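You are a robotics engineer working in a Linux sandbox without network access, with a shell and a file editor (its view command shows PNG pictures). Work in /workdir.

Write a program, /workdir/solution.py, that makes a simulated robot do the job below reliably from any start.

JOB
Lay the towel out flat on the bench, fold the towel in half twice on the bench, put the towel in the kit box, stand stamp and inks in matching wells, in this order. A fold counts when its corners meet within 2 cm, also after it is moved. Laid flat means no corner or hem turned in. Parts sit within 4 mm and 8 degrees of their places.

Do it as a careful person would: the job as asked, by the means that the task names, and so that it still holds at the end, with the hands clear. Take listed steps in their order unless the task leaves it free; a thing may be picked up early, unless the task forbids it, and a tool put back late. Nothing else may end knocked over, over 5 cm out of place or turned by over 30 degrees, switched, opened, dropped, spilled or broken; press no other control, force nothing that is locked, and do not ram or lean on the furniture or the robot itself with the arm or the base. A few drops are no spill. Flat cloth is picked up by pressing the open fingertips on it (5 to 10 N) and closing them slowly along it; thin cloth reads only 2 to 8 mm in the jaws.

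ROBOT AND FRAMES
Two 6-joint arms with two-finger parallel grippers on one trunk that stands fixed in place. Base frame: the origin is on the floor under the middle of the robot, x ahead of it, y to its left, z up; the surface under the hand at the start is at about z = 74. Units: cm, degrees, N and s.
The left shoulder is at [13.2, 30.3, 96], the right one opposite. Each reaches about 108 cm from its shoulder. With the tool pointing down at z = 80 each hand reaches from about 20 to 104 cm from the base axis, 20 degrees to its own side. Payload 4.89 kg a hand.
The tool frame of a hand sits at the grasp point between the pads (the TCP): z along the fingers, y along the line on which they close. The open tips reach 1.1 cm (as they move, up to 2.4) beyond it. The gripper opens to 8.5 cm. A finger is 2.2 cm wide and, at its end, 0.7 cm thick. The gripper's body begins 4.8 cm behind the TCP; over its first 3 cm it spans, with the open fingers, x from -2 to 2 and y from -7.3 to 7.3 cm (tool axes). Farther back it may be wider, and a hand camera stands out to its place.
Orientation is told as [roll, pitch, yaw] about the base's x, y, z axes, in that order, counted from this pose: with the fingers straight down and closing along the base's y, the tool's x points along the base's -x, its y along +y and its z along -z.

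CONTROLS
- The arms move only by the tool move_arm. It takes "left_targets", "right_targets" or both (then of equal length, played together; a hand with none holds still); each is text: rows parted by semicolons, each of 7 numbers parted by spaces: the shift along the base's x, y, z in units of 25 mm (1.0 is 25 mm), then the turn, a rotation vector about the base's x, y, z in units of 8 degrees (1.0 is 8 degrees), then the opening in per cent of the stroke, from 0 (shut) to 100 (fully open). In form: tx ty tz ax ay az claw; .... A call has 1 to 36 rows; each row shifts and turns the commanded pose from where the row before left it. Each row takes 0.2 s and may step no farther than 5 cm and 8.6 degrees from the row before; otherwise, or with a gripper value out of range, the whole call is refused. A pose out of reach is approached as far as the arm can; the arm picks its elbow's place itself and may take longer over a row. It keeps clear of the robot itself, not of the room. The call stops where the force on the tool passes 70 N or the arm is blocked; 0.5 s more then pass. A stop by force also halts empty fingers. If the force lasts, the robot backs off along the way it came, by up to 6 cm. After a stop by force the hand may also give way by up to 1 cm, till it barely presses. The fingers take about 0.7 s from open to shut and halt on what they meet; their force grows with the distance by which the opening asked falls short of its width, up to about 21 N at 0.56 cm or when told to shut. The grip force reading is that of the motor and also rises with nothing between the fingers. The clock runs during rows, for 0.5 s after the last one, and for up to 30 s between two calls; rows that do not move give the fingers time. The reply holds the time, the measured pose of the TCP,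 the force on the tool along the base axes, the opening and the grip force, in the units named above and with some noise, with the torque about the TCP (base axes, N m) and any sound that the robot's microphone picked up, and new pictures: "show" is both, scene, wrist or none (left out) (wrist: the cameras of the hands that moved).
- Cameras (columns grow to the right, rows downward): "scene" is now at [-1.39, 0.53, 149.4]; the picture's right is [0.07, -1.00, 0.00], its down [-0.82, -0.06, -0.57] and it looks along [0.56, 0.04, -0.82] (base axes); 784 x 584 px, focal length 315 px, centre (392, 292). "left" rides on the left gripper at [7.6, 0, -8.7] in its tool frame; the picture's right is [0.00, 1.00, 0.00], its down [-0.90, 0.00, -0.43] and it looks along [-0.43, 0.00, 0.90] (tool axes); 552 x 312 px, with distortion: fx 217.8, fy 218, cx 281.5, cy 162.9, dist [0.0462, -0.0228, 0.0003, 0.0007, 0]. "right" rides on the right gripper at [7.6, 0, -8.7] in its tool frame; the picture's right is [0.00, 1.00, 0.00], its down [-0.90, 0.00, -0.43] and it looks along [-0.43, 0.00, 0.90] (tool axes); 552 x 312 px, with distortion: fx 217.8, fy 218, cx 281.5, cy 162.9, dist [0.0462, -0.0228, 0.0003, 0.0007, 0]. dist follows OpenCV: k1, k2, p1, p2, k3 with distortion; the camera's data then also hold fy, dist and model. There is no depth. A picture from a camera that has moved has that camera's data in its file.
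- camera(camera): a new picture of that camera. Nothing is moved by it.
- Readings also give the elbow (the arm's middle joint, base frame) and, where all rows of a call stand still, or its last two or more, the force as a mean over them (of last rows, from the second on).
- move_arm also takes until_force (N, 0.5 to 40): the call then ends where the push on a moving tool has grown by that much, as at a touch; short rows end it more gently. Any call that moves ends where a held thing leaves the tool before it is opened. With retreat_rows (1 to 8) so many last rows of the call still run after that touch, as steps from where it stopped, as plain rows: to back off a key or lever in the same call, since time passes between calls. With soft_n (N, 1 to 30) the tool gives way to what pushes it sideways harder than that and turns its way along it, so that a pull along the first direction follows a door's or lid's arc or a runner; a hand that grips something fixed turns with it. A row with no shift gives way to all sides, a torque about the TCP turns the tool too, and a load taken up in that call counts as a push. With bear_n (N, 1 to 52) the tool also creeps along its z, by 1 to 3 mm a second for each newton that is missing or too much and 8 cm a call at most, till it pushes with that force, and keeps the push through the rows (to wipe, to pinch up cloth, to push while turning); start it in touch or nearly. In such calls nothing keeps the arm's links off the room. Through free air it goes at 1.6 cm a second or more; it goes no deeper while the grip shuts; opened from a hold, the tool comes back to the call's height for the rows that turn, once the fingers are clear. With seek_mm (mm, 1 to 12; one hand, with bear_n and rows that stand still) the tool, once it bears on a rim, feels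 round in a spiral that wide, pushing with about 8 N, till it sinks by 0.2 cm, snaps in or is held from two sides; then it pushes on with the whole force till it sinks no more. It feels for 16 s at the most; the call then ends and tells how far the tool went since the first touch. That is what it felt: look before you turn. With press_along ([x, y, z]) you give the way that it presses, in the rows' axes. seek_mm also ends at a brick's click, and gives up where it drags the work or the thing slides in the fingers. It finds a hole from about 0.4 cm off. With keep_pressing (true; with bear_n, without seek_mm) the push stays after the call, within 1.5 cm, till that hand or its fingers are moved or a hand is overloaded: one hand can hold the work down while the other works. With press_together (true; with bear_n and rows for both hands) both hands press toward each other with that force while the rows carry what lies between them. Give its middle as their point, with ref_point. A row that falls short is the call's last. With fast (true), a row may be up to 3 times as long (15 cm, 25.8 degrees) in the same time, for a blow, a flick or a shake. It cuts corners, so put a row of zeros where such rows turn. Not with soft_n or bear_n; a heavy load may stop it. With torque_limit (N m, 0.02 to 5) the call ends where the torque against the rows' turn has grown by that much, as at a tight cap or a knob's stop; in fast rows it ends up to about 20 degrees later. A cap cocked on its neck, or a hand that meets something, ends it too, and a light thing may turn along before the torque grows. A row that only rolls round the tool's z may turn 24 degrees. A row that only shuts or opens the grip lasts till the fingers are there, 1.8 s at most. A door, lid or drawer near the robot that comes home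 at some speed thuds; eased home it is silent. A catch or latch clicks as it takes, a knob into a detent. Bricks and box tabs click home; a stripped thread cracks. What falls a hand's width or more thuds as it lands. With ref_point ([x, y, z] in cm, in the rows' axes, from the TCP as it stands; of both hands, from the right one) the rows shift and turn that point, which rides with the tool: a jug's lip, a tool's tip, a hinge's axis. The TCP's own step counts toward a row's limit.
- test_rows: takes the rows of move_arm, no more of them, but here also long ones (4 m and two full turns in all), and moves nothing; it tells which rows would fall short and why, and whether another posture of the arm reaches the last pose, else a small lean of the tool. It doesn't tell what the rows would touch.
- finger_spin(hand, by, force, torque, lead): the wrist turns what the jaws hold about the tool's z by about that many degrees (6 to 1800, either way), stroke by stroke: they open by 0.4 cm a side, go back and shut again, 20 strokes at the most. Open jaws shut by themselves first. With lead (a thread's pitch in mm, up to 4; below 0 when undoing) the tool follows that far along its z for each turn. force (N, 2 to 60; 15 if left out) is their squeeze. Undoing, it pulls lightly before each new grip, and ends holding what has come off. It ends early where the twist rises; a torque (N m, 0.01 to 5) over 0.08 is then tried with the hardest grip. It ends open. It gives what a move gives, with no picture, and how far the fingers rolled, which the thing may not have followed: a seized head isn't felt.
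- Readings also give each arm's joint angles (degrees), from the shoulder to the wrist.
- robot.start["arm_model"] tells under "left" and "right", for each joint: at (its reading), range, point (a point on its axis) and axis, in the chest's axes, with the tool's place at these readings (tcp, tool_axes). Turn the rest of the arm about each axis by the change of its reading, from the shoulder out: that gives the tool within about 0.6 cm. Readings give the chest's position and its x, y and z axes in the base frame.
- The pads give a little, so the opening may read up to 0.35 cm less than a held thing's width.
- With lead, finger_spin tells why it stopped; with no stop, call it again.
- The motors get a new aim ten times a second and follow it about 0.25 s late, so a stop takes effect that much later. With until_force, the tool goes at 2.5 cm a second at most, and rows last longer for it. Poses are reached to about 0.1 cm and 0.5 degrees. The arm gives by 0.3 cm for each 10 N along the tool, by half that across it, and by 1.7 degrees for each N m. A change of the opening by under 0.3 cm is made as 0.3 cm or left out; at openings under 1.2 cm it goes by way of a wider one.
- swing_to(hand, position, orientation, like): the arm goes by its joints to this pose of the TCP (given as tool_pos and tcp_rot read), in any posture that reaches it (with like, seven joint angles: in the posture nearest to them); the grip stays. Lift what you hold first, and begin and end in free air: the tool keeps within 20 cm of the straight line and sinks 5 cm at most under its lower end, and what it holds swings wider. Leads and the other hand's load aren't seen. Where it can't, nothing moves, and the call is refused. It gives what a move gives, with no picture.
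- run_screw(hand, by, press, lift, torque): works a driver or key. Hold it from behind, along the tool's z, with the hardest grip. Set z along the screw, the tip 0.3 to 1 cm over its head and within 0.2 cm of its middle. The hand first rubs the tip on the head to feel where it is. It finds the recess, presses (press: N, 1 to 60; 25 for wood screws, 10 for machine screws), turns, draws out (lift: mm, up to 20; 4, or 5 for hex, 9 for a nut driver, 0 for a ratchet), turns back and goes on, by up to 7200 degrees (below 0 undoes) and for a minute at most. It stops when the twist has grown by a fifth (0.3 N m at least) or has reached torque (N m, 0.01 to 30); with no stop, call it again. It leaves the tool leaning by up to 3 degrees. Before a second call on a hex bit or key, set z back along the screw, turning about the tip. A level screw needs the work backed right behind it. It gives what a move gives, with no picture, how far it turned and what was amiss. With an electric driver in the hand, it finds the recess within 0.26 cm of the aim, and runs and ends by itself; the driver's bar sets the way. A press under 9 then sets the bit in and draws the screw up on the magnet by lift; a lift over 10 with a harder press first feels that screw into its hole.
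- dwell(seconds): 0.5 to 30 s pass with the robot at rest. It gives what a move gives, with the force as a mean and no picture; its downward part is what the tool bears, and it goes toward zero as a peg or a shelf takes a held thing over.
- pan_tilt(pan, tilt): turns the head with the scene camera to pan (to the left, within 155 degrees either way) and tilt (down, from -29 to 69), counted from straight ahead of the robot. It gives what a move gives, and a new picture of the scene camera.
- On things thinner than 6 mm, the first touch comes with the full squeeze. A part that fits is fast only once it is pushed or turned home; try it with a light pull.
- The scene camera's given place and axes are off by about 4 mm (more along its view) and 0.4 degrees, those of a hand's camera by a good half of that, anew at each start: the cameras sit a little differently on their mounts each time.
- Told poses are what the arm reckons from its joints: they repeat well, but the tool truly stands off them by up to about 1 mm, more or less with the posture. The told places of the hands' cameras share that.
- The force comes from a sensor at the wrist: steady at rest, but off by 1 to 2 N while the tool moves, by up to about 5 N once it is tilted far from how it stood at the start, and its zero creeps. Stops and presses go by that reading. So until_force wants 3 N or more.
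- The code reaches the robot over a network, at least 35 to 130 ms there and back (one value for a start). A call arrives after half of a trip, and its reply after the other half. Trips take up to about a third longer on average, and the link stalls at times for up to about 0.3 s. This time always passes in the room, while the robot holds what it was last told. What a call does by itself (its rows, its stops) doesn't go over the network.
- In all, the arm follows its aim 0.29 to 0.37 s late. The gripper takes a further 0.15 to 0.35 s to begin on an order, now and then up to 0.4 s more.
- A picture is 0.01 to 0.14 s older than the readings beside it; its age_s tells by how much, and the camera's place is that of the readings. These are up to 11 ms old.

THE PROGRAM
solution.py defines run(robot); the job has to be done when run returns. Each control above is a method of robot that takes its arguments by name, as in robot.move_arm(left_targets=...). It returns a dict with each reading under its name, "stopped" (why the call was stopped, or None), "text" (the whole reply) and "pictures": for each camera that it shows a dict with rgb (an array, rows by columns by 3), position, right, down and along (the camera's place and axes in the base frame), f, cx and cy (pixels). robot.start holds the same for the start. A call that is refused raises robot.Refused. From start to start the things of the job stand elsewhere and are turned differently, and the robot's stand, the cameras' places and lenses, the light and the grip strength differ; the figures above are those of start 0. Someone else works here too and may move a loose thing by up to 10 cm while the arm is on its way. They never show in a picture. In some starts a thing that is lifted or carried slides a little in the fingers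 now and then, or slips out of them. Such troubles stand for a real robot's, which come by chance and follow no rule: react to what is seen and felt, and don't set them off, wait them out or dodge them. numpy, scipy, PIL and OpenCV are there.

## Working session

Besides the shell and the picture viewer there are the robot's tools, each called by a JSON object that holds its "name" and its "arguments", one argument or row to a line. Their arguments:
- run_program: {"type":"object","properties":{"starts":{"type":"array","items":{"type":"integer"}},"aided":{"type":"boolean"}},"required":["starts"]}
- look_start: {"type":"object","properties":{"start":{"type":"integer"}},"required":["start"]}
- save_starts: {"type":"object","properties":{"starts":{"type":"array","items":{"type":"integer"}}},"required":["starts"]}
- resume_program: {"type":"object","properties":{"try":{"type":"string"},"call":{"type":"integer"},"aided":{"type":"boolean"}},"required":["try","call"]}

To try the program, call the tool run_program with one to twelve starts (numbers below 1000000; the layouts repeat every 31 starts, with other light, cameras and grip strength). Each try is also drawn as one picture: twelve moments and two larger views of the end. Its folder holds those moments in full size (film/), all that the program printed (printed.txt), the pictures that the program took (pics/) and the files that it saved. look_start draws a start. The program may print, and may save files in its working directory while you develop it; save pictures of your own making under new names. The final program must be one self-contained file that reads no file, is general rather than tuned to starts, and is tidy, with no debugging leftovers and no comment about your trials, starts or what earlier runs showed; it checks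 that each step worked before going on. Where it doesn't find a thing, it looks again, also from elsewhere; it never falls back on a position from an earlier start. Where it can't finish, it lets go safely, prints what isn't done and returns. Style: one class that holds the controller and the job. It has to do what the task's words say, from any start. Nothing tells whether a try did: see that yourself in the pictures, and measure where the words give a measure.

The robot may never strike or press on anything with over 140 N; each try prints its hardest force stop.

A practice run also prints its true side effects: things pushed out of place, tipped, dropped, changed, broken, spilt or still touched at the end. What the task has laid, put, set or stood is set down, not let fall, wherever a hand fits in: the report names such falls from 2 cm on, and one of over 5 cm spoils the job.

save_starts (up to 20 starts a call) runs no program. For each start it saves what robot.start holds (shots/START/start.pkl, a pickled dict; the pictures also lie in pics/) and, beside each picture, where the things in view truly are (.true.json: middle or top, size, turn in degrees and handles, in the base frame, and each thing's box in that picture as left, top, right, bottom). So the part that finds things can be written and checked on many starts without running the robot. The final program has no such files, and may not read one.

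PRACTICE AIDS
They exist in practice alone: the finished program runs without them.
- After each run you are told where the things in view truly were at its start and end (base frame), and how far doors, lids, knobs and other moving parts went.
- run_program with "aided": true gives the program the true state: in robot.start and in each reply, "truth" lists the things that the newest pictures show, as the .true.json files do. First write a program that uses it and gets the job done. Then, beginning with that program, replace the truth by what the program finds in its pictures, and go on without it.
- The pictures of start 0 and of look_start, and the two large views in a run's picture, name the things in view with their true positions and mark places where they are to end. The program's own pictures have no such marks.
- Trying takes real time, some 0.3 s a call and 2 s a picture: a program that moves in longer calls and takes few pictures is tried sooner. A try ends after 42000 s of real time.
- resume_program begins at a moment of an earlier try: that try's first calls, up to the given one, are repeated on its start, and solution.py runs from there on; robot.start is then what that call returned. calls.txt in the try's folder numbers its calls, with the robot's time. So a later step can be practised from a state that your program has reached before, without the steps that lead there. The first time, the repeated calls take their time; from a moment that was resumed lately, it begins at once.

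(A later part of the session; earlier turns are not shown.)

{"name": "run_program", "arguments": {
  "starts": [310,313,315,318,320,323,325,328,331,333,336,338]
}}

```text
start 310: the program ran to its end; ended at 686 s after 271 calls; force stops 0; side effects: none; picture: runs/163_start310/film.png
truly, at the start (base frame, cm): towel middle [58.6, 82.1, 76.2], its own corners [[53.9, 94.4, 74.1], [63.9, 83.2, 74.1], [48.6, 74.0, 74.4], [61.6, 92.4, 74.1]], 18% lying open; bench top [67.3, 15.5, 74.0], turned -90.0 degrees; kit box top [43.8, 23.8, 74.5], turned -90.0 degrees; dot stamp middle [47.8, -0.6, 77.6], turned -175.0 degrees; red ink pot middle [54.4, -0.1, 76.9], turned -85.0 degrees; yellow ink pot middle [41.2, -1.1, 76.9], turned -85.0 degrees; green ink pot middle [34.6, -1.6, 76.9], turned -85.0 degrees; blue ink pot middle [60.9, 0.5, 76.9], turned -85.0 degrees; ink tray middle [47.8, -0.6, 74.5], turned -85.0 degrees; kit box middle [43.8, 20.5, 75.8], turned -90.0 degrees
truly, at the end (base frame, cm): towel middle [44.6, 24.4, 74.8], its own corners [[33.7, 32.8, 75.1], [34.2, 33.4, 74.6], [33.7, 33.2, 74.6], [33.4, 32.7, 74.9]], 26% lying open; bench top [67.3, 15.5, 74.0], turned -90.0 degrees; kit box top [44.0, 24.0, 74.5], turned -90.0 degrees; dot stamp middle [55.1, 9.7, 77.6], turned -179.0 degrees; red ink pot middle [49.2, 9.7, 76.9], turned -85.0 degrees; yellow ink pot middle [43.9, 9.7, 76.9], turned -85.0 degrees; green ink pot middle [38.5, 9.8, 76.9], turned -86.0 degrees; blue ink pot middle [33.0, 9.8, 76.9], turned -85.0 degrees; yellow t-shirt middle [62.0, -42.5, 76.2], its own corners (two of the hem, then the upper outer ends) [[56.9, -44.8, 74.3], [62.4, -41.9, 74.2], [65.2, -48.7, 74.1], [57.6, -31.0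, 74.1]], the middle of its top edge [66.5, -39.0, 74.2], 22% lying open
227 s: The towel lies flat.
350 s: The towel is folded once.
415 s: The towel is folded twice.
488 s: The towel is in the box.
686 s: The job is done.

start 313: the program ran to its end; ended at 713 s after 292 calls; force stops 0; side effects: none; picture: runs/163_start313/film.png
truly, at the start (base frame, cm): towel middle [79.0, 38.4, 76.7], its own corners [[75.0, 51.4, 74.1], [85.2, 40.2, 74.1], [67.4, 31.9, 74.1], [78.9, 51.9, 77.3]], 17% lying open; bench top [82.3, -19.5, 74.0], turned -90.0 degrees; kit box top [58.8, -11.2, 74.5], turned -90.0 degrees; dot stamp middle [59.2, -36.8, 77.8], turned 178.0 degrees; red ink pot middle [67.3, -35.8, 76.9], turned -55.0 degrees; yellow ink pot middle [53.2, -38.4, 76.9], turned -82.0 degrees; green ink pot middle [46.7, -39.2, 76.9], turned -82.0 degrees; blue ink pot middle [72.8, -35.7, 76.9], turned -82.0 degrees; ink tray middle [59.8, -37.5, 74.5], turned -82.0 degrees; kit box middle [58.8, -14.5, 75.8], turned -90.0 degrees
truly, at the end (base frame, cm): towel middle [60.6, -11.2, 74.8], its own corners [[49.0, -3.4, 74.9], [49.0, -3.4, 74.6], [49.4, -3.0, 74.6], [49.8, -3.6, 76.9]], 26% lying open; bench top [82.3, -19.5, 74.0], turned -90.0 degrees; kit box top [59.4, -11.2, 74.5], turned -90.0 degrees; dot stamp middle [70.5, -25.3, 77.6], turned -179.0 degrees; red ink pot middle [64.7, -25.3, 76.9], turned -55.0 degrees; yellow ink pot middle [59.3, -25.4, 76.9], turned -81.0 degrees; green ink pot middle [53.9, -25.4, 76.9], turned -82.0 degrees; blue ink pot middle [48.5, -25.4, 76.9], turned -82.0 degrees; ink tray middle [59.8, -37.4, 74.5], turned -82.0 degrees; kit box middle [59.5, -14.5, 75.8], turned -90.0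 degrees
242 s: The towel lies flat.
331 s: The towel is folded once.
460 s: The towel is folded twice.
523 s: The towel is in the box.
713 s: The job is done.

start 315: the program ran to its end; ended at 2109 s after 839 calls; force stops 0; side effects: none; picture: runs/163_start315/film.png
truly, at the start (base frame, cm): towel middle [82.5, 28.4, 76.5], its own corners [[81.6, 41.8, 74.1], [87.7, 27.5, 74.1], [71.2, 27.6, 74.1], [88.1, 37.8, 74.1]], 20% lying open; bench top [97.3, -34.5, 74.0], turned -90.0 degrees; kit box top [73.8, -26.2, 74.5], turned -90.0 degrees; dot stamp middle [73.3, -54.1, 77.6], turned 179.0 degrees; red ink pot middle [78.6, -53.9, 76.9], turned -12.0 degrees; yellow ink pot middle [66.7, -53.9, 76.9], turned -91.0 degrees; green ink pot middle [60.1, -53.8, 76.9], turned -91.0 degrees; blue ink pot middle [86.5, -54.4, 76.9], turned -91.0 degrees; kit box middle [73.8, -29.5, 75.8], turned -90.0 degrees; ink tray middle [73.3, -54.1, 74.5], turned -91.0 degrees
truly, at the end (base frame, cm): towel middle [78.2, -25.7, 74.9], its own corners [[67.3, -16.5, 74.8], [67.9, -16.8, 74.6], [68.6, -16.3, 74.7], [67.7, -17.0, 75.9]], 26% lying open; bench top [97.3, -34.5, 74.0], turned -90.0 degrees; kit box top [76.4, -26.3, 74.5], turned -89.0 degrees; dot stamp middle [87.6, -40.4, 77.6], turned -179.0 degrees; red ink pot middle [82.0, -40.5, 76.9], turned -12.0 degrees; yellow ink pot middle [76.4, -40.5, 76.9], turned -91.0 degrees; green ink pot middle [71.0, -40.7, 76.9], turned -91.0 degrees; blue ink pot middle [65.6, -40.8, 76.9], turned -91.0 degrees; kit box middle [76.5, -29.6, 75.8], turned -89.0 degrees; ink tray middle [73.3, -54.1, 74.5], turned -91.0 degrees
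613 s: The towel lies flat.
704 s: The towel is folded once.
881 s: The towel is folded twice.
951 s: Beginning the towel again: its corners don't meet.
1512 s: The towel lies flat.
1604 s: The towel is folded once.
1869 s: The towel is folded twice.
1926 s: The towel is in the box.
2109 s: The job is done.

start 318: the program ran to its end; ended at 849 s after 358 calls; force stops 0; side effects: none; picture: runs/163_start318/film.png
truly, at the start (base frame, cm): towel middle [55.6, 36.4, 76.4], its own corners [[50.2, 48.7, 74.1], [60.9, 37.1, 74.1], [44.8, 27.1, 74.1], [58.8, 45.9, 74.1]], 18% lying open; bench top [67.3, -24.5, 74.0], turned -90.0 degrees; kit box top [43.8, -16.2, 74.5], turned -90.0 degrees; dot stamp middle [48.0, -42.9, 77.6], turned -170.0 degrees; red ink pot middle [54.5, -41.7, 76.9], turned -80.0 degrees; yellow ink pot middle [42.3, -42.9, 76.9], turned -169.0 degrees; green ink pot middle [35.0, -45.2, 76.9], turned -80.0 degrees; blue ink pot middle [61.0, -40.5, 76.9], turned -80.0 degrees; ink tray middle [48.0, -42.9, 74.5], turned -80.0 degrees; kit box middle [43.8, -19.5, 75.8], turned -90.0 degrees
truly, at the end (base frame, cm): towel middle [45.0, -16.8, 74.8], its own corners [[33.7, -25.0, 75.7], [34.5, -25.5, 74.8], [34.0, -25.0, 74.8], [33.7, -24.9, 74.8]], 26% lying open; bench top [67.3, -24.5, 74.0], turned -90.0 degrees; kit box top [44.1, -16.1, 74.5], turned -90.0 degrees; dot stamp middle [55.0, -30.4, 77.6], turned 179.0 degrees; red ink pot middle [49.3, -30.3, 76.9], turned -80.0 degrees; yellow ink pot middle [43.8, -30.3, 76.9], turned -171.0 degrees; green ink pot middle [38.5, -30.2, 76.9], turned -80.0 degrees; blue ink pot middle [33.0, -30.2, 76.9], turned -80.0 degrees; ink tray middle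 [48.0, -42.9, 74.5], turned -80.0 degrees; kit box middle [44.0, -19.4, 75.8], turned -90.0 degrees
402 s: The towel lies flat.
524 s: The towel is folded once.
603 s: The towel is folded twice.
668 s: The towel is in the box.
848 s: The job is done.

start 320: the program ran to its end; ended at 3323 s after 1266 calls; force stops 0; side effects: none; picture: runs/163_start320/film.png
truly, at the start (base frame, cm): towel middle [85.7, 27.0, 76.7], its own corners [[83.1, 39.9, 74.1], [91.9, 27.6, 74.1], [73.6, 20.6, 74.1], [87.4, 39.4, 76.0]], 18% lying open; bench top [92.3, -29.5, 74.0], turned -90.0 degrees; kit box top [68.8, -21.2, 74.5], turned -90.0 degrees; dot stamp middle [69.6, -46.9, 77.6], turned 172.0 degrees; red ink pot middle [76.1, -47.9, 76.9], turned -98.0 degrees; yellow ink pot middle [63.0, -46.0, 76.9], turned -98.0 degrees; green ink pot middle [56.5, -45.0, 76.9], turned -98.0 degrees; blue ink pot middle [82.6, -48.8, 76.9], turned -98.0 degrees; ink tray middle [69.6, -46.9, 74.5], turned -98.0 degrees; kit box middle [68.8, -24.5, 75.8], turned -90.0 degrees
truly, at the end (base frame, cm): towel middle [66.6, 5.3, 74.4], its own corners [[55.7, -3.0, 74.5], [56.1, -3.9, 74.2], [55.2, -3.3, 74.2], [55.0, -2.5, 74.4]], 26% lying open; bench top [92.3, -29.5, 74.0], turned -90.0 degrees; kit box top [68.8, -21.2, 74.5], turned -90.0 degrees; dot stamp middle [69.6, -46.9, 77.6], turned 172.0 degrees; red ink pot middle [76.1, -47.9, 76.9], turned -98.0 degrees; yellow ink pot middle [63.0, -46.0, 76.9], turned -98.0 degrees; green ink pot middle [56.5, -45.0, 76.9], turned -98.0 degrees; blue ink pot middle [82.6, -48.8, 76.9], turned -98.0 degrees; kit box middle [68.8, -24.5, 75.8], turned -90.0 degrees; ink tray middle [69.6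, -46.9, 74.5], turned -98.0 degrees
220 s: The towel lies flat.
308 s: The towel is folded once.
540 s: The towel is folded twice.
569 s: Beginning the towel again: stopped in row 5 (right hand): the held thing left the tool; the commanded pose is now the measured one.
879 s: The towel lies flat.
950 s: Beginning the towel again: its corners don't meet.
1367 s: The towel lies flat.
1460 s: The towel is folded once.
2191 s: Beginning the towel again: the towel's lower layer would not stay in the jaws.
2532 s: The towel lies flat.
2623 s: The towel is folded once.
3274 s: The towel is folded twice.
3305 s: Beginning the towel again: stopped in row 5 (left hand): the held thing left the tool; the commanded pose is now the measured one.
3312 s: Given up: the towel would not lie flat.
3323 s: Not done: towel, stamp, red, yellow, green, blue.

start 323: the program ran to its end; ended at 711 s after 285 calls; force stops 0; side effects: none; picture: runs/163_start323/film.png
truly, at the start (base frame, cm): towel middle [46.3, 68.1, 76.6], its own corners [[41.5, 80.6, 74.1], [52.7, 69.6, 74.1], [33.1, 57.8, 74.1], [46.9, 77.6, 78.0]], 17% lying open; bench top [62.3, 10.5, 74.0], turned -90.0 degrees; kit box top [38.8, 18.8, 74.5], turned -90.0 degrees; dot stamp middle [41.3, -6.8, 77.6], turned 175.0 degrees; red ink pot middle [47.9, -7.4, 76.9], turned -95.0 degrees; yellow ink pot middle [34.5, -5.0, 76.9], turned -176.0 degrees; green ink pot middle [28.2, -5.7, 76.9], turned -95.0 degrees; blue ink pot middle [54.5, -7.9, 76.9], turned -95.0 degrees; ink tray middle [41.3, -6.8, 74.5], turned -95.0 degrees; kit box middle [38.8, 15.5, 75.8], turned -90.0 degrees
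truly, at the end (base frame, cm): towel middle [40.2, 18.9, 74.8], its own corners [[29.0, 11.2, 75.1], [29.1, 10.7, 74.6], [28.8, 10.9, 74.7], [28.5, 11.4, 74.7]], 26% lying open; bench top [62.3, 10.5, 74.0], turned -90.0 degrees; kit box top [39.5, 18.8, 74.5], turned -91.0 degrees; dot stamp middle [50.3, 4.5, 77.6], turned 180.0 degrees; red ink pot middle [44.5, 4.6, 76.9], turned -95.0 degrees; yellow ink pot middle [39.1, 4.7, 76.9], turned -174.0 degrees; green ink pot middle [33.7, 4.7, 76.9], turned -95.0 degrees; blue ink pot middle [28.3, 4.8, 76.9], turned -95.0 degrees; yellow t-shirt middle [57.0, -47.5, 76.2], its own corners (two of the hem, then the upper outer ends) [[52.0, -49.8, 74.3], [57.4, -46.9, 74.2], [60.3, -53.7, 74.1], [52.6, -36.0, 74.1]], the middle of its top edge [61.5, -44.0, 74.2], 22% lying open; ink tray middle [41.3, -6.8, 74.5], turned -95.0 degrees
253 s: The towel lies flat.
381 s: The towel is folded once.
458 s: The towel is folded twice.
524 s: The towel is in the box.
711 s: The job is done.

start 325: the program ran to its end; ended at 2946 s after 1150 calls; force stops 0; side effects: none; picture: runs/163_start325/film.png
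truly, at the start (base frame, cm): towel middle [83.3, 38.6, 76.4], its own corners [[79.0, 51.1, 74.1], [89.6, 38.7, 74.1], [69.8, 28.1, 74.1], [82.5, 49.4, 75.8]], 16% lying open; bench top [97.3, -24.5, 74.0], turned -90.0 degrees; kit box top [73.8, -16.2, 74.5], turned -90.0 degrees; dot stamp middle [74.3, -44.1, 77.6], turned -176.0 degrees; red ink pot middle [80.9, -43.7, 76.9], turned -86.0 degrees; yellow ink pot middle [67.7, -44.6, 76.9], turned -86.0 degrees; green ink pot middle [61.1, -45.1, 76.9], turned -86.0 degrees; blue ink pot middle [87.5, -43.2, 76.9], turned -86.0 degrees; ink tray middle [74.3, -44.1, 74.5], turned -86.0 degrees; kit box middle [73.8, -19.5, 75.8], turned -90.0 degrees
truly, at the end (base frame, cm): towel middle [66.3, 22.8, 74.5], its own corners [[58.0, 43.3, 74.1], [59.4, 3.1, 76.3], [58.6, 1.5, 74.1], [59.8, 44.6, 74.1]], 45% lying open; bench top [97.3, -24.5, 74.0], turned -90.0 degrees; kit box top [73.8, -16.2, 74.5], turned -90.0 degrees; dot stamp middle [74.3, -44.1, 77.6], turned -176.0 degrees; red ink pot middle [80.9, -43.7, 76.9], turned -86.0 degrees; yellow ink pot middle [67.7, -44.6, 76.9], turned -86.0 degrees; green ink pot middle [61.1, -45.1, 76.9], turned -86.0 degrees; blue ink pot middle [87.5, -43.2, 76.9], turned -86.0 degrees; ink tray middle [74.3, -44.1, 74.5], turned -86.0 degrees; kit box middle [73.8, -19.5, 75.8], turned -90.0 degrees
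316 s: The towel lies flat.
408 s: The towel is folded once.
596 s: Beginning the towel again: its corners don't meet.
972 s: The towel lies flat.
1059 s: The towel is folded once.
1476 s: The towel is folded twice.
1506 s: Beginning the towel again: stopped in row 5 (left hand): the held thing left the tool; the commanded pose is now the measured one.
1872 s: The towel lies flat.
1965 s: The towel is folded once.
2090 s: Beginning the towel again: its corners don't meet.
2673 s: The towel lies flat.
2764 s: The towel is folded once.
2929 s: Beginning the towel again: its corners don't meet.
2936 s: Given up: the towel would not lie flat.
2946 s: Not done: towel, stamp, red, yellow, green, blue.

start 328: the program ran to its end; ended at 3135 s after 1229 calls; force stops 0; side effects: none; picture: runs/163_start328/film.png
truly, at the start (base frame, cm): towel middle [58.1, 75.1, 76.6], its own corners [[51.2, 87.0, 74.1], [63.4, 77.6, 74.1], [46.7, 65.7, 74.1], [54.4, 84.2, 78.3]], 18% lying open; bench top [72.3, 15.5, 74.0], turned -90.0 degrees; kit box top [48.8, 23.8, 74.5], turned -90.0 degrees; dot stamp middle [51.6, -2.9, 77.6], turned -175.0 degrees; red ink pot middle [58.2, -2.4, 76.9], turned -85.0 degrees; yellow ink pot middle [46.3, -4.6, 76.9], turned -68.0 degrees; green ink pot middle [38.4, -4.0, 76.9], turned -85.0 degrees; blue ink pot middle [64.7, -1.9, 76.9], turned -85.0 degrees; ink tray middle [51.6, -2.9, 74.5], turned -85.0 degrees; kit box middle [48.8, 20.5, 75.8], turned -90.0 degrees
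truly, at the end (base frame, cm): towel middle [69.9, -20.2, 74.5], its own corners [[59.8, -29.6, 74.1], [60.6, -28.8, 75.5], [58.4, -29.1, 74.2], [57.8, -26.4, 74.8]], 27% lying open; bench top [72.3, 15.5, 74.0], turned -90.0 degrees; kit box top [48.3, 23.7, 74.5], turned -90.0 degrees; dot stamp middle [51.6, -2.9, 77.6], turned -175.0 degrees; red ink pot middle [58.2, -2.4, 76.9], turned -85.0 degrees; yellow ink pot middle [46.3, -4.6, 76.9], turned -68.0 degrees; green ink pot middle [38.4, -4.0, 76.9], turned -85.0 degrees; blue ink pot middle [64.7, -1.9, 76.9], turned -85.0 degrees; yellow t-shirt middle [67.0, -42.5, 76.2], its own corners (two of the hem, then the upper outer ends) [[61.9, -44.8, 74.3], [67.4, -41.9, 74.2], [70.2, -48.7, 74.1], [62.6, -31.0, 74.2]], the middle of its top edge [71.5, -39.0, 74.2], 22% lying open
224 s: The towel lies flat.
336 s: The towel is folded once.
472 s: The towel is folded twice.
532 s: Beginning the towel again: its corners don't meet.
829 s: The towel lies flat.
945 s: The towel is folded once.
1349 s: Beginning the towel again: its corners don't meet.
1734 s: The towel lies flat.
1851 s: The towel is folded once.
1913 s: Beginning the towel again: the two hands can't carry the towel from where it lies.
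2255 s: The towel lies flat.
2365 s: The towel is folded once.
2431 s: Beginning the towel again: its corners don't meet.
2843 s: The towel lies flat.
2951 s: The towel is folded once.
3081 s: The towel is folded twice.
3116 s: Beginning the towel again: stopped in row 6 (right hand): the held thing left the tool; the commanded pose is now the measured one.
3124 s: Given up: the towel would not lie flat.
3135 s: Not done: towel, stamp, red, yellow, green, blue.

start 331: the program ran to its end; ended at 3089 s after 1162 calls; force stops 0; side effects: none; picture: runs/163_start331/film.png
truly, at the start (base frame, cm): towel middle [56.2, 69.1, 76.1], its own corners [[55.4, 83.0, 74.1], [61.2, 67.9, 74.1], [44.8, 68.1, 74.1], [61.6, 78.9, 75.5]], 21% lying open; bench top [67.3, 10.5, 74.0], turned -90.0 degrees; kit box top [43.8, 18.8, 74.5], turned -90.0 degrees; dot stamp middle [46.4, -7.5, 77.6], turned 173.0 degrees; red ink pot middle [52.9, -8.3, 76.9], turned -97.0 degrees; yellow ink pot middle [38.8, -5.9, 76.9], turned 13.0 degrees; green ink pot middle [33.3, -5.9, 76.9], turned -97.0 degrees; blue ink pot middle [59.5, -9.1, 76.9], turned -97.0 degrees; kit box middle [43.8, 15.5, 75.8], turned -90.0 degrees; ink tray middle [46.4, -7.5, 74.5], turned -97.0 degrees
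truly, at the end (base frame, cm): towel middle [47.0, 19.2, 74.9], its own corners [[35.5, 11.8, 74.6], [35.4, 12.7, 75.8], [35.0, 12.4, 75.6], [35.1, 12.1, 74.6]], 26% lying open; bench top [67.3, 10.5, 74.0], turned -90.0 degrees; kit box top [46.0, 19.0, 74.5], turned -93.0 degrees; dot stamp middle [56.1, 4.2, 77.6], turned 176.0 degrees; red ink pot middle [50.4, 4.6, 76.9], turned -97.0 degrees; yellow ink pot middle [45.0, 4.7, 76.9], turned 13.0 degrees; green ink pot middle [39.6, 5.2, 76.9], turned -97.0 degrees; blue ink pot middle [34.2, 5.5, 76.9], turned -97.0 degrees; yellow t-shirt middle [62.0, -47.5, 76.2], its own corners (two of the hem, then the upper outer ends) [[56.9, -49.8, 74.3], [62.4, -46.9, 74.2], [65.2, -53.7, 74.1], [57.6, -36.0, 74.1]], the middle of its top edge [66.5, -44.0, 74.2], 22% lying open; ink tray middle [46.4, -7.5, 74.5], turned -97.0 degrees
321 s: The towel lies flat.
428 s: The towel is folded once.
859 s: Beginning the towel again: its corners don't meet.
1226 s: The towel lies flat.
1340 s: The towel is folded once.
1467 s: The towel is folded twice.
1532 s: Beginning the towel again: its corners don't meet.
1878 s: The towel lies flat.
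1995 s: The towel is folded once.
2183 s: Beginning the towel again: its corners don't meet.
2644 s: The towel lies flat.
2755 s: The towel is folded once.
2821 s: The towel is folded twice.
2887 s: The towel is in the box.
3089 s: The job is done.

start 333: the program ran to its end; ended at 2940 s after 1202 calls; force stops 0; side effects: none; picture: runs/163_start333/film.png
truly, at the start (base frame, cm): towel middle [60.9, 83.1, 76.4], its own corners [[50.8, 92.6, 74.1], [65.0, 87.1, 74.1], [55.0, 70.6, 74.1], [64.1, 92.9, 74.1]], 19% lying open; bench top [72.3, 20.5, 74.0], turned -90.0 degrees; kit box top [48.8, 28.8, 74.5], turned -90.0 degrees; dot stamp middle [53.7, 2.9, 77.6], turned -172.0 degrees; red ink pot middle [60.2, 3.8, 76.9], turned -82.0 degrees; yellow ink pot middle [47.2, 2.0, 76.9], turned -82.0 degrees; green ink pot middle [40.6, 1.1, 76.9], turned -82.0 degrees; blue ink pot middle [66.8, 4.6, 76.9], turned -82.0 degrees; ink tray middle [53.7, 2.9, 74.5], turned -82.0 degrees; kit box middle [48.8, 25.5, 75.8], turned -90.0 degrees
truly, at the end (base frame, cm): towel middle [84.2, -0.3, 76.3], its own corners [[79.2, 4.8, 74.6], [81.7, -3.7, 74.2], [88.4, 0.9, 74.1], [79.1, -4.5, 75.6]], 17% lying open; bench top [72.3, 20.5, 74.0], turned -90.0 degrees; kit box top [48.8, 28.8, 74.5], turned -90.0 degrees; dot stamp middle [53.7, 2.9, 77.6], turned -172.0 degrees; red ink pot middle [60.2, 3.8, 76.9], turned -82.0 degrees; yellow ink pot middle [47.2, 2.0, 76.9], turned -82.0 degrees; green ink pot middle [40.6, 1.1, 76.9], turned -82.0 degrees; blue ink pot middle [66.8, 4.6, 76.9], turned -82.0 degrees; yellow t-shirt middle [67.0, -37.5, 76.2], its own corners (two of the hem, then the upper outer ends) [[61.9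, -39.8, 74.3], [67.4, -36.9, 74.2], [70.2, -43.7, 74.1], [62.6, -26.0, 74.1]], the middle of its top edge [71.5, -34.0, 74.2], 22% lying open; kit box middle [48.8, 25.5, 75.8], turned -90.0 degrees
300 s: The towel lies flat.
420 s: The towel is folded once.
595 s: Beginning the towel again: its corners don't meet.
770 s: The towel lies flat.
884 s: The towel is folded once.
884 s: Beginning the towel again: the two hands can't carry the towel from where it lies.
2074 s: The towel lies flat.
2161 s: Beginning the towel again: stopped in row 2 (right hand): the arm was blocked (forearm on something outside); the commanded pose is now the measured one.
2612 s: The towel lies flat.
2719 s: Beginning the towel again: stopped in row 3 (right hand): the held thing left the tool; the commanded pose is now the measured one.
2930 s: Given up: the towel would not lie flat.
2940 s: Not done: towel, stamp, red, yellow, green, blue.

start 336: the program ran to its end; ended at 1602 s after 669 calls; force stops 0; side effects: none; picture: runs/163_start336/film.png
truly, at the start (base frame, cm): towel middle [58.1, 37.4, 76.6], its own corners [[52.1, 49.3, 74.1], [64.3, 38.7, 74.1], [48.5, 27.5, 74.1], [56.6, 47.9, 75.9]], 17% lying open; bench top [72.3, -19.5, 74.0], turned -90.0 degrees; kit box top [48.8, -11.2, 74.5], turned -90.0 degrees; dot stamp middle [50.6, -39.1, 77.6], turned 180.0 degrees; red ink pot middle [57.2, -39.1, 76.9], turned -90.0 degrees; yellow ink pot middle [43.7, -40.0, 76.9], turned 153.0 degrees; green ink pot middle [37.4, -39.0, 76.9], turned -90.0 degrees; blue ink pot middle [63.8, -39.1, 76.9], turned -90.0 degrees; ink tray middle [50.6, -39.1, 74.5], turned -90.0 degrees; kit box middle [48.8, -14.5, 75.8], turned -90.0 degrees
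truly, at the end (base frame, cm): towel middle [47.6, -12.0, 74.9], its own corners [[58.7, -3.9, 74.6], [58.5, -4.1, 76.2], [58.6, -3.9, 75.8], [57.9, -5.1, 75.5]], 26% lying open; bench top [72.3, -19.5, 74.0], turned -90.0 degrees; kit box top [48.8, -11.2, 74.5], turned -90.0 degrees; dot stamp middle [59.7, -25.4, 77.6], turned -180.0 degrees; red ink pot middle [54.0, -25.4, 76.9], turned -90.0 degrees; yellow ink pot middle [48.7, -25.5, 76.9], turned 153.0 degrees; green ink pot middle [43.2, -25.4, 76.9], turned -90.0 degrees; blue ink pot middle [37.8, -25.5, 76.9], turned -90.0 degrees; ink tray middle [50.6, -39.1, 74.5], turned -90.0 degrees; kit box middle [48.8, -14.5, 75.8], turned -90.0 degrees
474 s: The towel lies flat.
596 s: The towel is folded once.
670 s: Beginning the towel again: its corners don't meet.
1176 s: The towel lies flat.
1285 s: The towel is folded once.
1354 s: The towel is folded twice.
1420 s: The towel is in the box.
1602 s: The job is done.

start 338: the program ran to its end; ended at 2315 s after 905 calls; force stops 0; side effects: none; picture: runs/163_start338/film.png
truly, at the start (base frame, cm): towel middle [70.9, 35.3, 76.6], its own corners [[71.6, 48.9, 74.1], [76.5, 33.7, 74.1], [57.3, 31.2, 74.1], [76.1, 46.0, 76.9]], 18% lying open; bench top [77.3, -24.5, 74.0], turned -90.0 degrees; kit box top [53.8, -16.2, 74.5], turned -90.0 degrees; dot stamp middle [57.2, -43.7, 77.6], turned 176.0 degrees; red ink pot middle [63.8, -44.1, 76.9], turned -94.0 degrees; yellow ink pot middle [50.6, -43.2, 76.9], turned -94.0 degrees; green ink pot middle [44.0, -42.8, 76.9], turned -94.0 degrees; blue ink pot middle [70.4, -44.6, 76.9], turned -94.0 degrees; ink tray middle [57.2, -43.7, 74.5], turned -94.0 degrees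; kit box middle [53.8, -19.5, 75.8], turned -90.0 degrees
truly, at the end (base frame, cm): towel middle [55.3, -16.0, 74.9], its own corners [[43.3, -8.4, 75.5], [43.6, -8.4, 74.7], [44.2, -7.8, 74.8], [44.9, -8.0, 76.1]], 26% lying open; bench top [77.3, -24.5, 74.0], turned -90.0 degrees; kit box top [54.8, -16.3, 74.5], turned -90.0 degrees; dot stamp middle [65.9, -30.5, 77.6], turned -179.0 degrees; red ink pot middle [60.0, -30.5, 76.9], turned -94.0 degrees; yellow ink pot middle [54.6, -30.6, 76.9], turned -96.0 degrees; green ink pot middle [49.3, -30.4, 76.9], turned -94.0 degrees; blue ink pot middle [43.8, -30.5, 76.9], turned -94.0 degrees; ink tray middle [57.2, -43.7, 74.5], turned -94.0 degrees; kit box middle [54.8, -19.6, 75.8], turned -90.0 degrees
472 s: The towel lies flat.
568 s: The towel is folded once.
1395 s: Beginning the towel again: its corners don't meet.
1888 s: The towel lies flat.
1997 s: The towel is folded once.
2062 s: The towel is folded twice.
2115 s: The towel is in the box.
2315 s: The job is done.
```

```bash
cd /workdir && cp solution.py tmp/sol163.py && ls runs/163_start320 | head && ls runs/163_start320/pics | wc -l && head -3 runs/163_start320/calls.txt | cut -c1-300 && grep -n "left the tool" runs/163_start3*/calls.txt | cut -c1-200 | head -30
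```

```text
calls.txt
film
film.png
pics
printed.txt
solution.py
554
1 0.1 s camera
2 0.1 s camera
3 0.2 s camera
```

```bash
cd /workdir && awk '$2>520 && $2<575' runs/163_start320/calls.txt | cut -c1-220; ls runs/163_start320/pics | sed -n 95,125p | tr '\n' ' '; ls runs/163_start320/film | tr '\n' ' '; cat runs/163_start320/pics/$(ls runs/163_start320/pics | grep json | sed -n 50p)
```

```text
201 521.5 s move_arm
202 528.7 s move_arm
203 530.2 s move_arm
204 533.3 s move_arm
205 539.6 s move_arm
206 539.7 s camera
207 542.7 s move_arm
208 542.8 s camera
209 549.1 s move_arm
210 552.2 s move_arm
211 552.3 s camera
212 556.0 s move_arm
213 557.7 s move_arm
214 559.0 s move_arm
215 561.6 s move_arm
216 564.1 s move_arm
217 568.0 s move_arm
218 569.4 s move_arm
219 570.7 s move_arm
220 572.2 s move_arm
221 573.7 s move_arm
1064_left.json 1064_left.png 1069_left.json 1069_left.png 1070_right.json 1070_right.png 1072_left.json 1072_left.png 1073_right.json 1073_right.png 1075_left.json 1075_left.png 107_left.json 107_left.png 108_right.json 108_right.png 1090_right.json 1090_right.png 1092_left.json 1092_left.png 1103_left.json 1103_left.png 1104_right.json 1104_right.png 1107_right.json 1107_right.png 110_left.json 110_left.png 111_right.json 111_right.png 1122_left.json 00_0s.png 01_71s.png 02_128s.png 03_283s.png 04_572s.png 05_791s.png 06_1092s.png 07_1346s.png 08_1864s.png 09_2558s.png 10_2845s.png 11_3323s.png {"position": [57.47, -5.63, 99.08], "right": [-1.0, 0.002, 0.0001], "down": [0.0018, 0.9013, 0.4333], "along": [0.0008, 0.4333, -0.9013], "f": 217.8, "cx": 281.5, "cy": 162.9, "fy": 218.0, "dist": [0.0462, -0.0228, 0.0003, 0.0007, 0], "model": "radial", "age_s": 0.096}
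```

```bash
cd /workdir && ls -d runs/16[0-2]* && for d in runs/16[0-2]*; do echo == $d; cut -c1-170 $d/printed.txt | head -30; done; cat dev/off.py | head -40
```

```text
runs/160_start304
runs/161_start304
runs/162_start304
== runs/160_start304
== runs/161_start304
EXC TimeoutError
== runs/162_start304
EXC TimeoutError
import sys,json,glob,pickle,numpy as np,cv2,runpy
sys.path.insert(0,'/workdir/dev'); from t5 import recs
from types import SimpleNamespace
import core; from core import *
np.set_printoptions(precision=2,suppress=True,linewidth=170)
def load(run,n):
    """the job as it was at call n, and the picture of that call"""
    d='/workdir/runs/%s_start%s'%tuple(run.split('_')); S=list(recs(d)); r=[s for s in S if s[0]==n][0]
    j=KitJob(SimpleNamespace(start=r[2])); fs=sorted(glob.glob(d+'/ctx*.pkl')); vars(j).update(pickle.load(open(([f for f in fs if int(f[-7:-4])<=n] or fs[:1])[-1],'rb')))
    cams=[s[0] for s in S if s[1] in('camera','pan_tilt')]; p=sorted(glob.glob(d+'/pics/*.png'))[-len(cams):][max(i for i,c in enumerate(cams) if c<=n)]
    J=json.load(open(p[:-4]+'.json')); J['rgb']=cv2.imread(p)[...,::-1]; j.truth=r[3]
    return j,j.prepared(p[:-4].split('_')[-1],J)

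def job(s):
    for d in sorted(glob.glob('/workdir/runs/*_start*'),reverse=True):
        fs=sorted(glob.glob(d+'/ctx*.pkl'))
        if int(d.split('start')[1])%31==s and fs:
            j=KitJob(SimpleNamespace(start=next(iter(recs(d)))[2],Refused=KeyError)); vars(j).update(pickle.load(open(fs[0],'rb')))
            if j.site is not None: return j
```

```bash
cd /workdir && cat > tmp/mont.py <<'EOF'
import sys,glob,cv2,numpy as np,re
out=[]
for a in sys.argv[2:]:
    s,t=a.split(':'); back=0
    if '-' in t: t,back=t.split('-'); back=int(back)
    d='runs/163_start'+s; calls=[l.split() for l in open(d+'/calls.txt')]
    cams=[int(c[0]) for c in calls if c[3]=='camera' and float(c[1])<=float(t)+0.6]
    n=cams[-1-back]; f=glob.glob(d+'/pics/%03d_*.png'%n)
    im=cv2.imread(f[0]); cv2.putText(im,a+' #%d'%n,(4,16),0,0.55,(0,0,255),2); out.append(im)
while len(out)%3: out.append(out[0]*0)
cv2.imwrite(sys.argv[1],np.vstack([np.hstack(out[i:i+3]) for i in range(0,len(out),3)]))
EOF
python3 tmp/mont.py tmp/m163a.png 315:951 328:532 331:1532 325:596 325:2090 325:2929 328:1349 328:2431 331:859 331:2183 333:595 336:670 338:1395 320:540 325:1476; for s in 320:3274:3306 325:1476:1507 328:3081:3117 313:460:523 315:881:951 328:472:532 331:1467:1532 310:415:488 338:2062:2115 315:1869:1926; do IFS=: read a b c <<< $s; echo $s $(awk -v b=$b -v c=$c '$2>b && $2<c {printf "%s%.1f ", substr($4,1,1)=="c"?"C":"", $2-p} {p=$2}' runs/163_start$a/calls.txt); done
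```

```text
320:3274:3306 6.3 C0.1 3.0 C0.1 6.4 3.1 C0.1 3.9 1.7 1.4 2.4 2.5 3.9 1.6
325:1476:1507 6.3 C0.1 2.9 C0.1 6.2 3.0 C0.1 3.8 1.8 1.3 2.6 2.5 4.0 1.4
328:3081:3117 2.7 C0.1 4.8 5.8 C0.0 5.8 C0.0 4.5 1.8 1.3 2.5 2.5 3.9 1.6
313:460:523 2.0 C0.1 4.1 C0.1 6.9 C0.1 3.8 1.7 1.4 2.4 2.6 4.0 3.0 2.3 8.0 2.0 7.0 1.3 3.2 2.4 C0.1 3.7 2.6
315:881:951 6.2 C0.1 3.1 C0.1 6.4 3.4 C0.1 3.8 1.9 1.4 2.5 2.5 3.9 3.0 2.1 8.0 1.1 7.0 2.2 3.5 2.4 C0.1 5.1 5.8 C0.1
328:472:532 4.2 3.5 C0.0 7.6 C0.1 3.5 1.8 1.3 2.4 2.4 3.9 2.4 6.5 6.8 1.8 3.1 2.3 C0.1 3.7 2.5 C0.1
331:1467:1532 3.9 3.4 C0.1 6.4 C0.1 3.4 1.7 1.4 2.5 2.5 3.9 2.4 8.0 2.7 7.0 1.3 3.2 2.4 C0.1 3.7 2.5 C0.1 2.3
310:415:488 3.9 3.4 C0.1 6.3 3.5 C0.1 4.0 1.8 1.3 2.6 2.3 3.9 3.0 2.1 8.0 2.7 6.8 1.3 3.1 6.0 C0.1 3.7 2.6 C0.1
338:2062:2115 3.0 C0.2 4.6 C0.1 2.5 1.7 1.9 2.6 2.5 3.9 2.3 7.9 6.9 1.3 3.1 2.4 C0.1 3.6 2.5
315:1869:1926 3.1 C0.1 4.4 C0.3 2.8 1.7 1.4 2.5 2.6 3.9 3.0 2.2 7.9 1.2 7.1 1.6 3.1 2.4 C0.1Traceback (most recent call last):
  File "/workdir/tmp/mont.py", line 9, in <module>
    im=cv2.imread(f[0]); cv2.putText(im,a+' #%d'%n,(4,16),0,0.55,(0,0,255),2); out.append(im)
                  ~^^^
IndexError: list index out of range
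```

View /workdir/tmp/m163a.png

```text
The path /workdir/tmp/m163a.png does not exist. Please provide a valid path.
```

```bash
cd /workdir && cat > tmp/mont.py <<'EOF'
import sys,glob,cv2,numpy as np,re,os
out=[]
for a in sys.argv[2:]:
    s,t=a.split(':'); back=0
    if '-' in t: t,back=t.split('-'); back=int(back)
    d='runs/163_start'+s; calls=[l.split() for l in open(d+'/calls.txt')]
    allc=[c for c in calls if c[3] in('camera','pan_tilt')]
    fs=sorted(glob.glob(d+'/pics/*.png'),key=lambda f:int(os.path.basename(f).split('_')[0]))[-len(allc):]
    k=sum(float(c[1])<=float(t)+0.6 for c in allc)-1-back
    im=cv2.imread(fs[k]); cv2.putText(im,a+' '+os.path.basename(fs[k]),(4,16),0,0.55,(0,0,255),2); out.append(im)
while len(out)%3: out.append(out[0]*0)
cv2.imwrite(sys.argv[1],np.vstack([np.hstack(out[i:i+3]) for i in range(0,len(out),3)]))
EOF
python3 tmp/mont.py tmp/m163a.png 315:951 328:532 331:1532 325:596 325:2090 325:2929 328:1349 328:2431 331:859 331:2183 333:595 336:670 338:1395 320:540 325:1476
```

```text
(no output)
```

View /workdir/tmp/m163a.png

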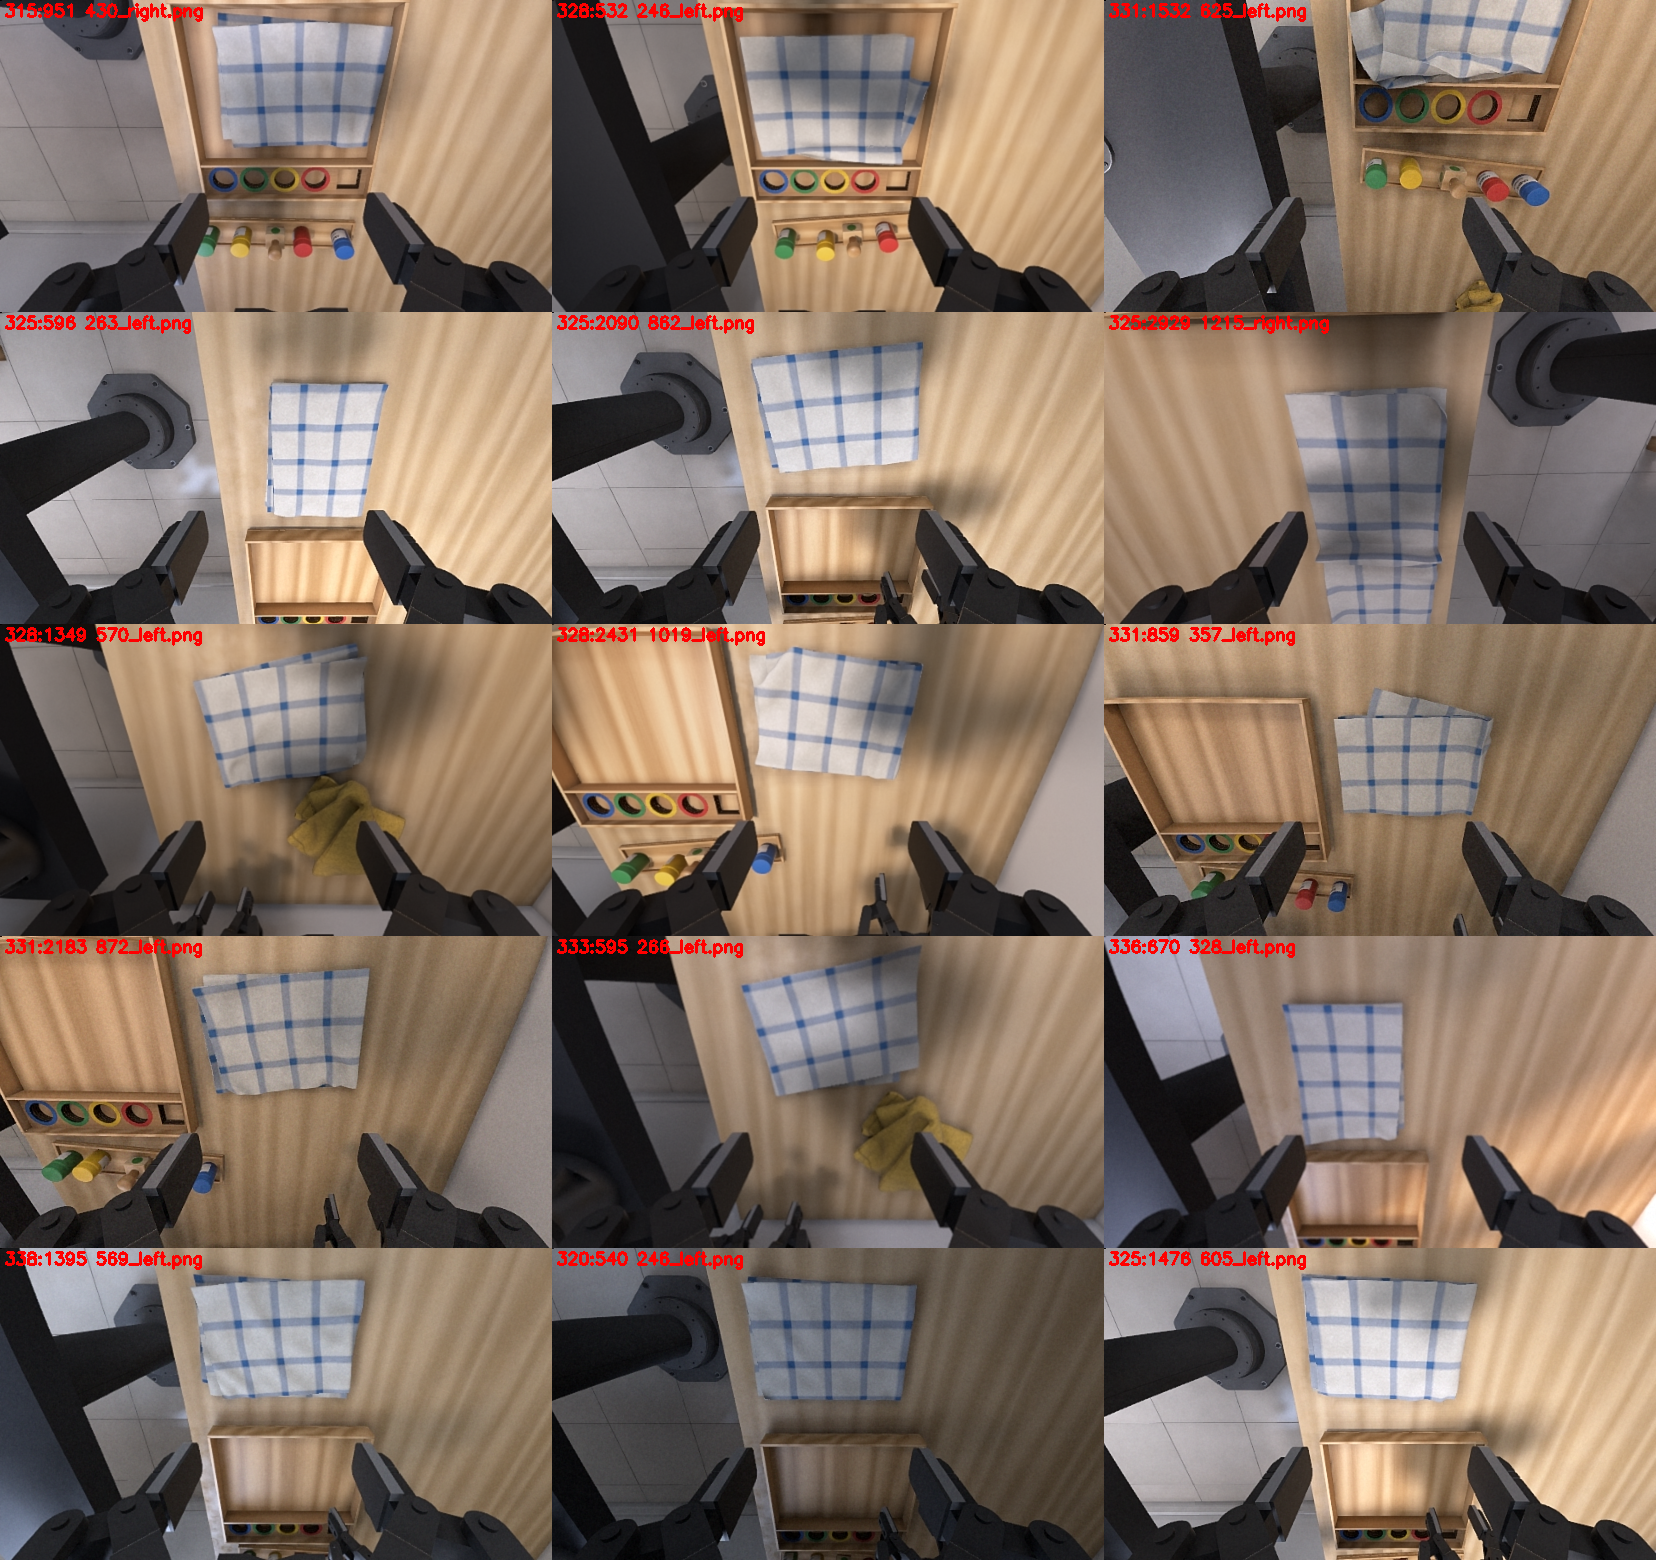

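```bash
cd /workdir && python3 tmp/mont.py tmp/m163b.png 320:560 320:590 320:3300 325:1500 325:1525 328:3110 328:500 331:1495 338:2085 && for s in 318:603:668 323:458:524 331:2821:2887 336:1354:1420; do IFS=: read a b c <<< $s; echo $s $(awk -v b=$b -v c=$c '$2>b && $2<c {printf "%s%.1f ", substr($4,1,1)=="c"?"C":"", $2-p} {p=$2}' runs/163_start$a/calls.txt); done; awk '$2>468 && $2<476' runs/163_start328/calls.txt
```

```text
318:603:668 4.0 C0.1 7.8 3.6 C0.0 2.8 1.7 1.3 2.7 2.4 3.9 2.9 2.2 7.9 1.9 7.0 1.3 3.2 2.1 C0.1 3.7
323:458:524 3.9 C0.1 6.2 3.2 C0.1 3.9 1.8 1.4 2.5 2.6 3.9 3.0 2.2 8.0 2.8 7.0 1.4 3.2 2.4 C0.1 3.8
331:2821:2887 2.8 C0.1 3.6 C0.1 6.1 3.1 C0.2 3.7 1.8 1.3 2.6 2.5 3.9 3.0 2.2 7.9 2.8 7.0 1.4 3.1 2.4 C0.1 3.8 2.5 C0.1
336:1354:1420 C0.1 4.1 C0.0 7.5 C0.0 3.9 1.7 1.4 2.5 2.5 4.0 2.9 2.2 8.0 2.2 7.0 1.3 3.2 2.2 C0.1 3.7
182 469.8 s move_arm
183 469.8 s camera
184 471.8 s move_arm
185 471.9 s camera
```

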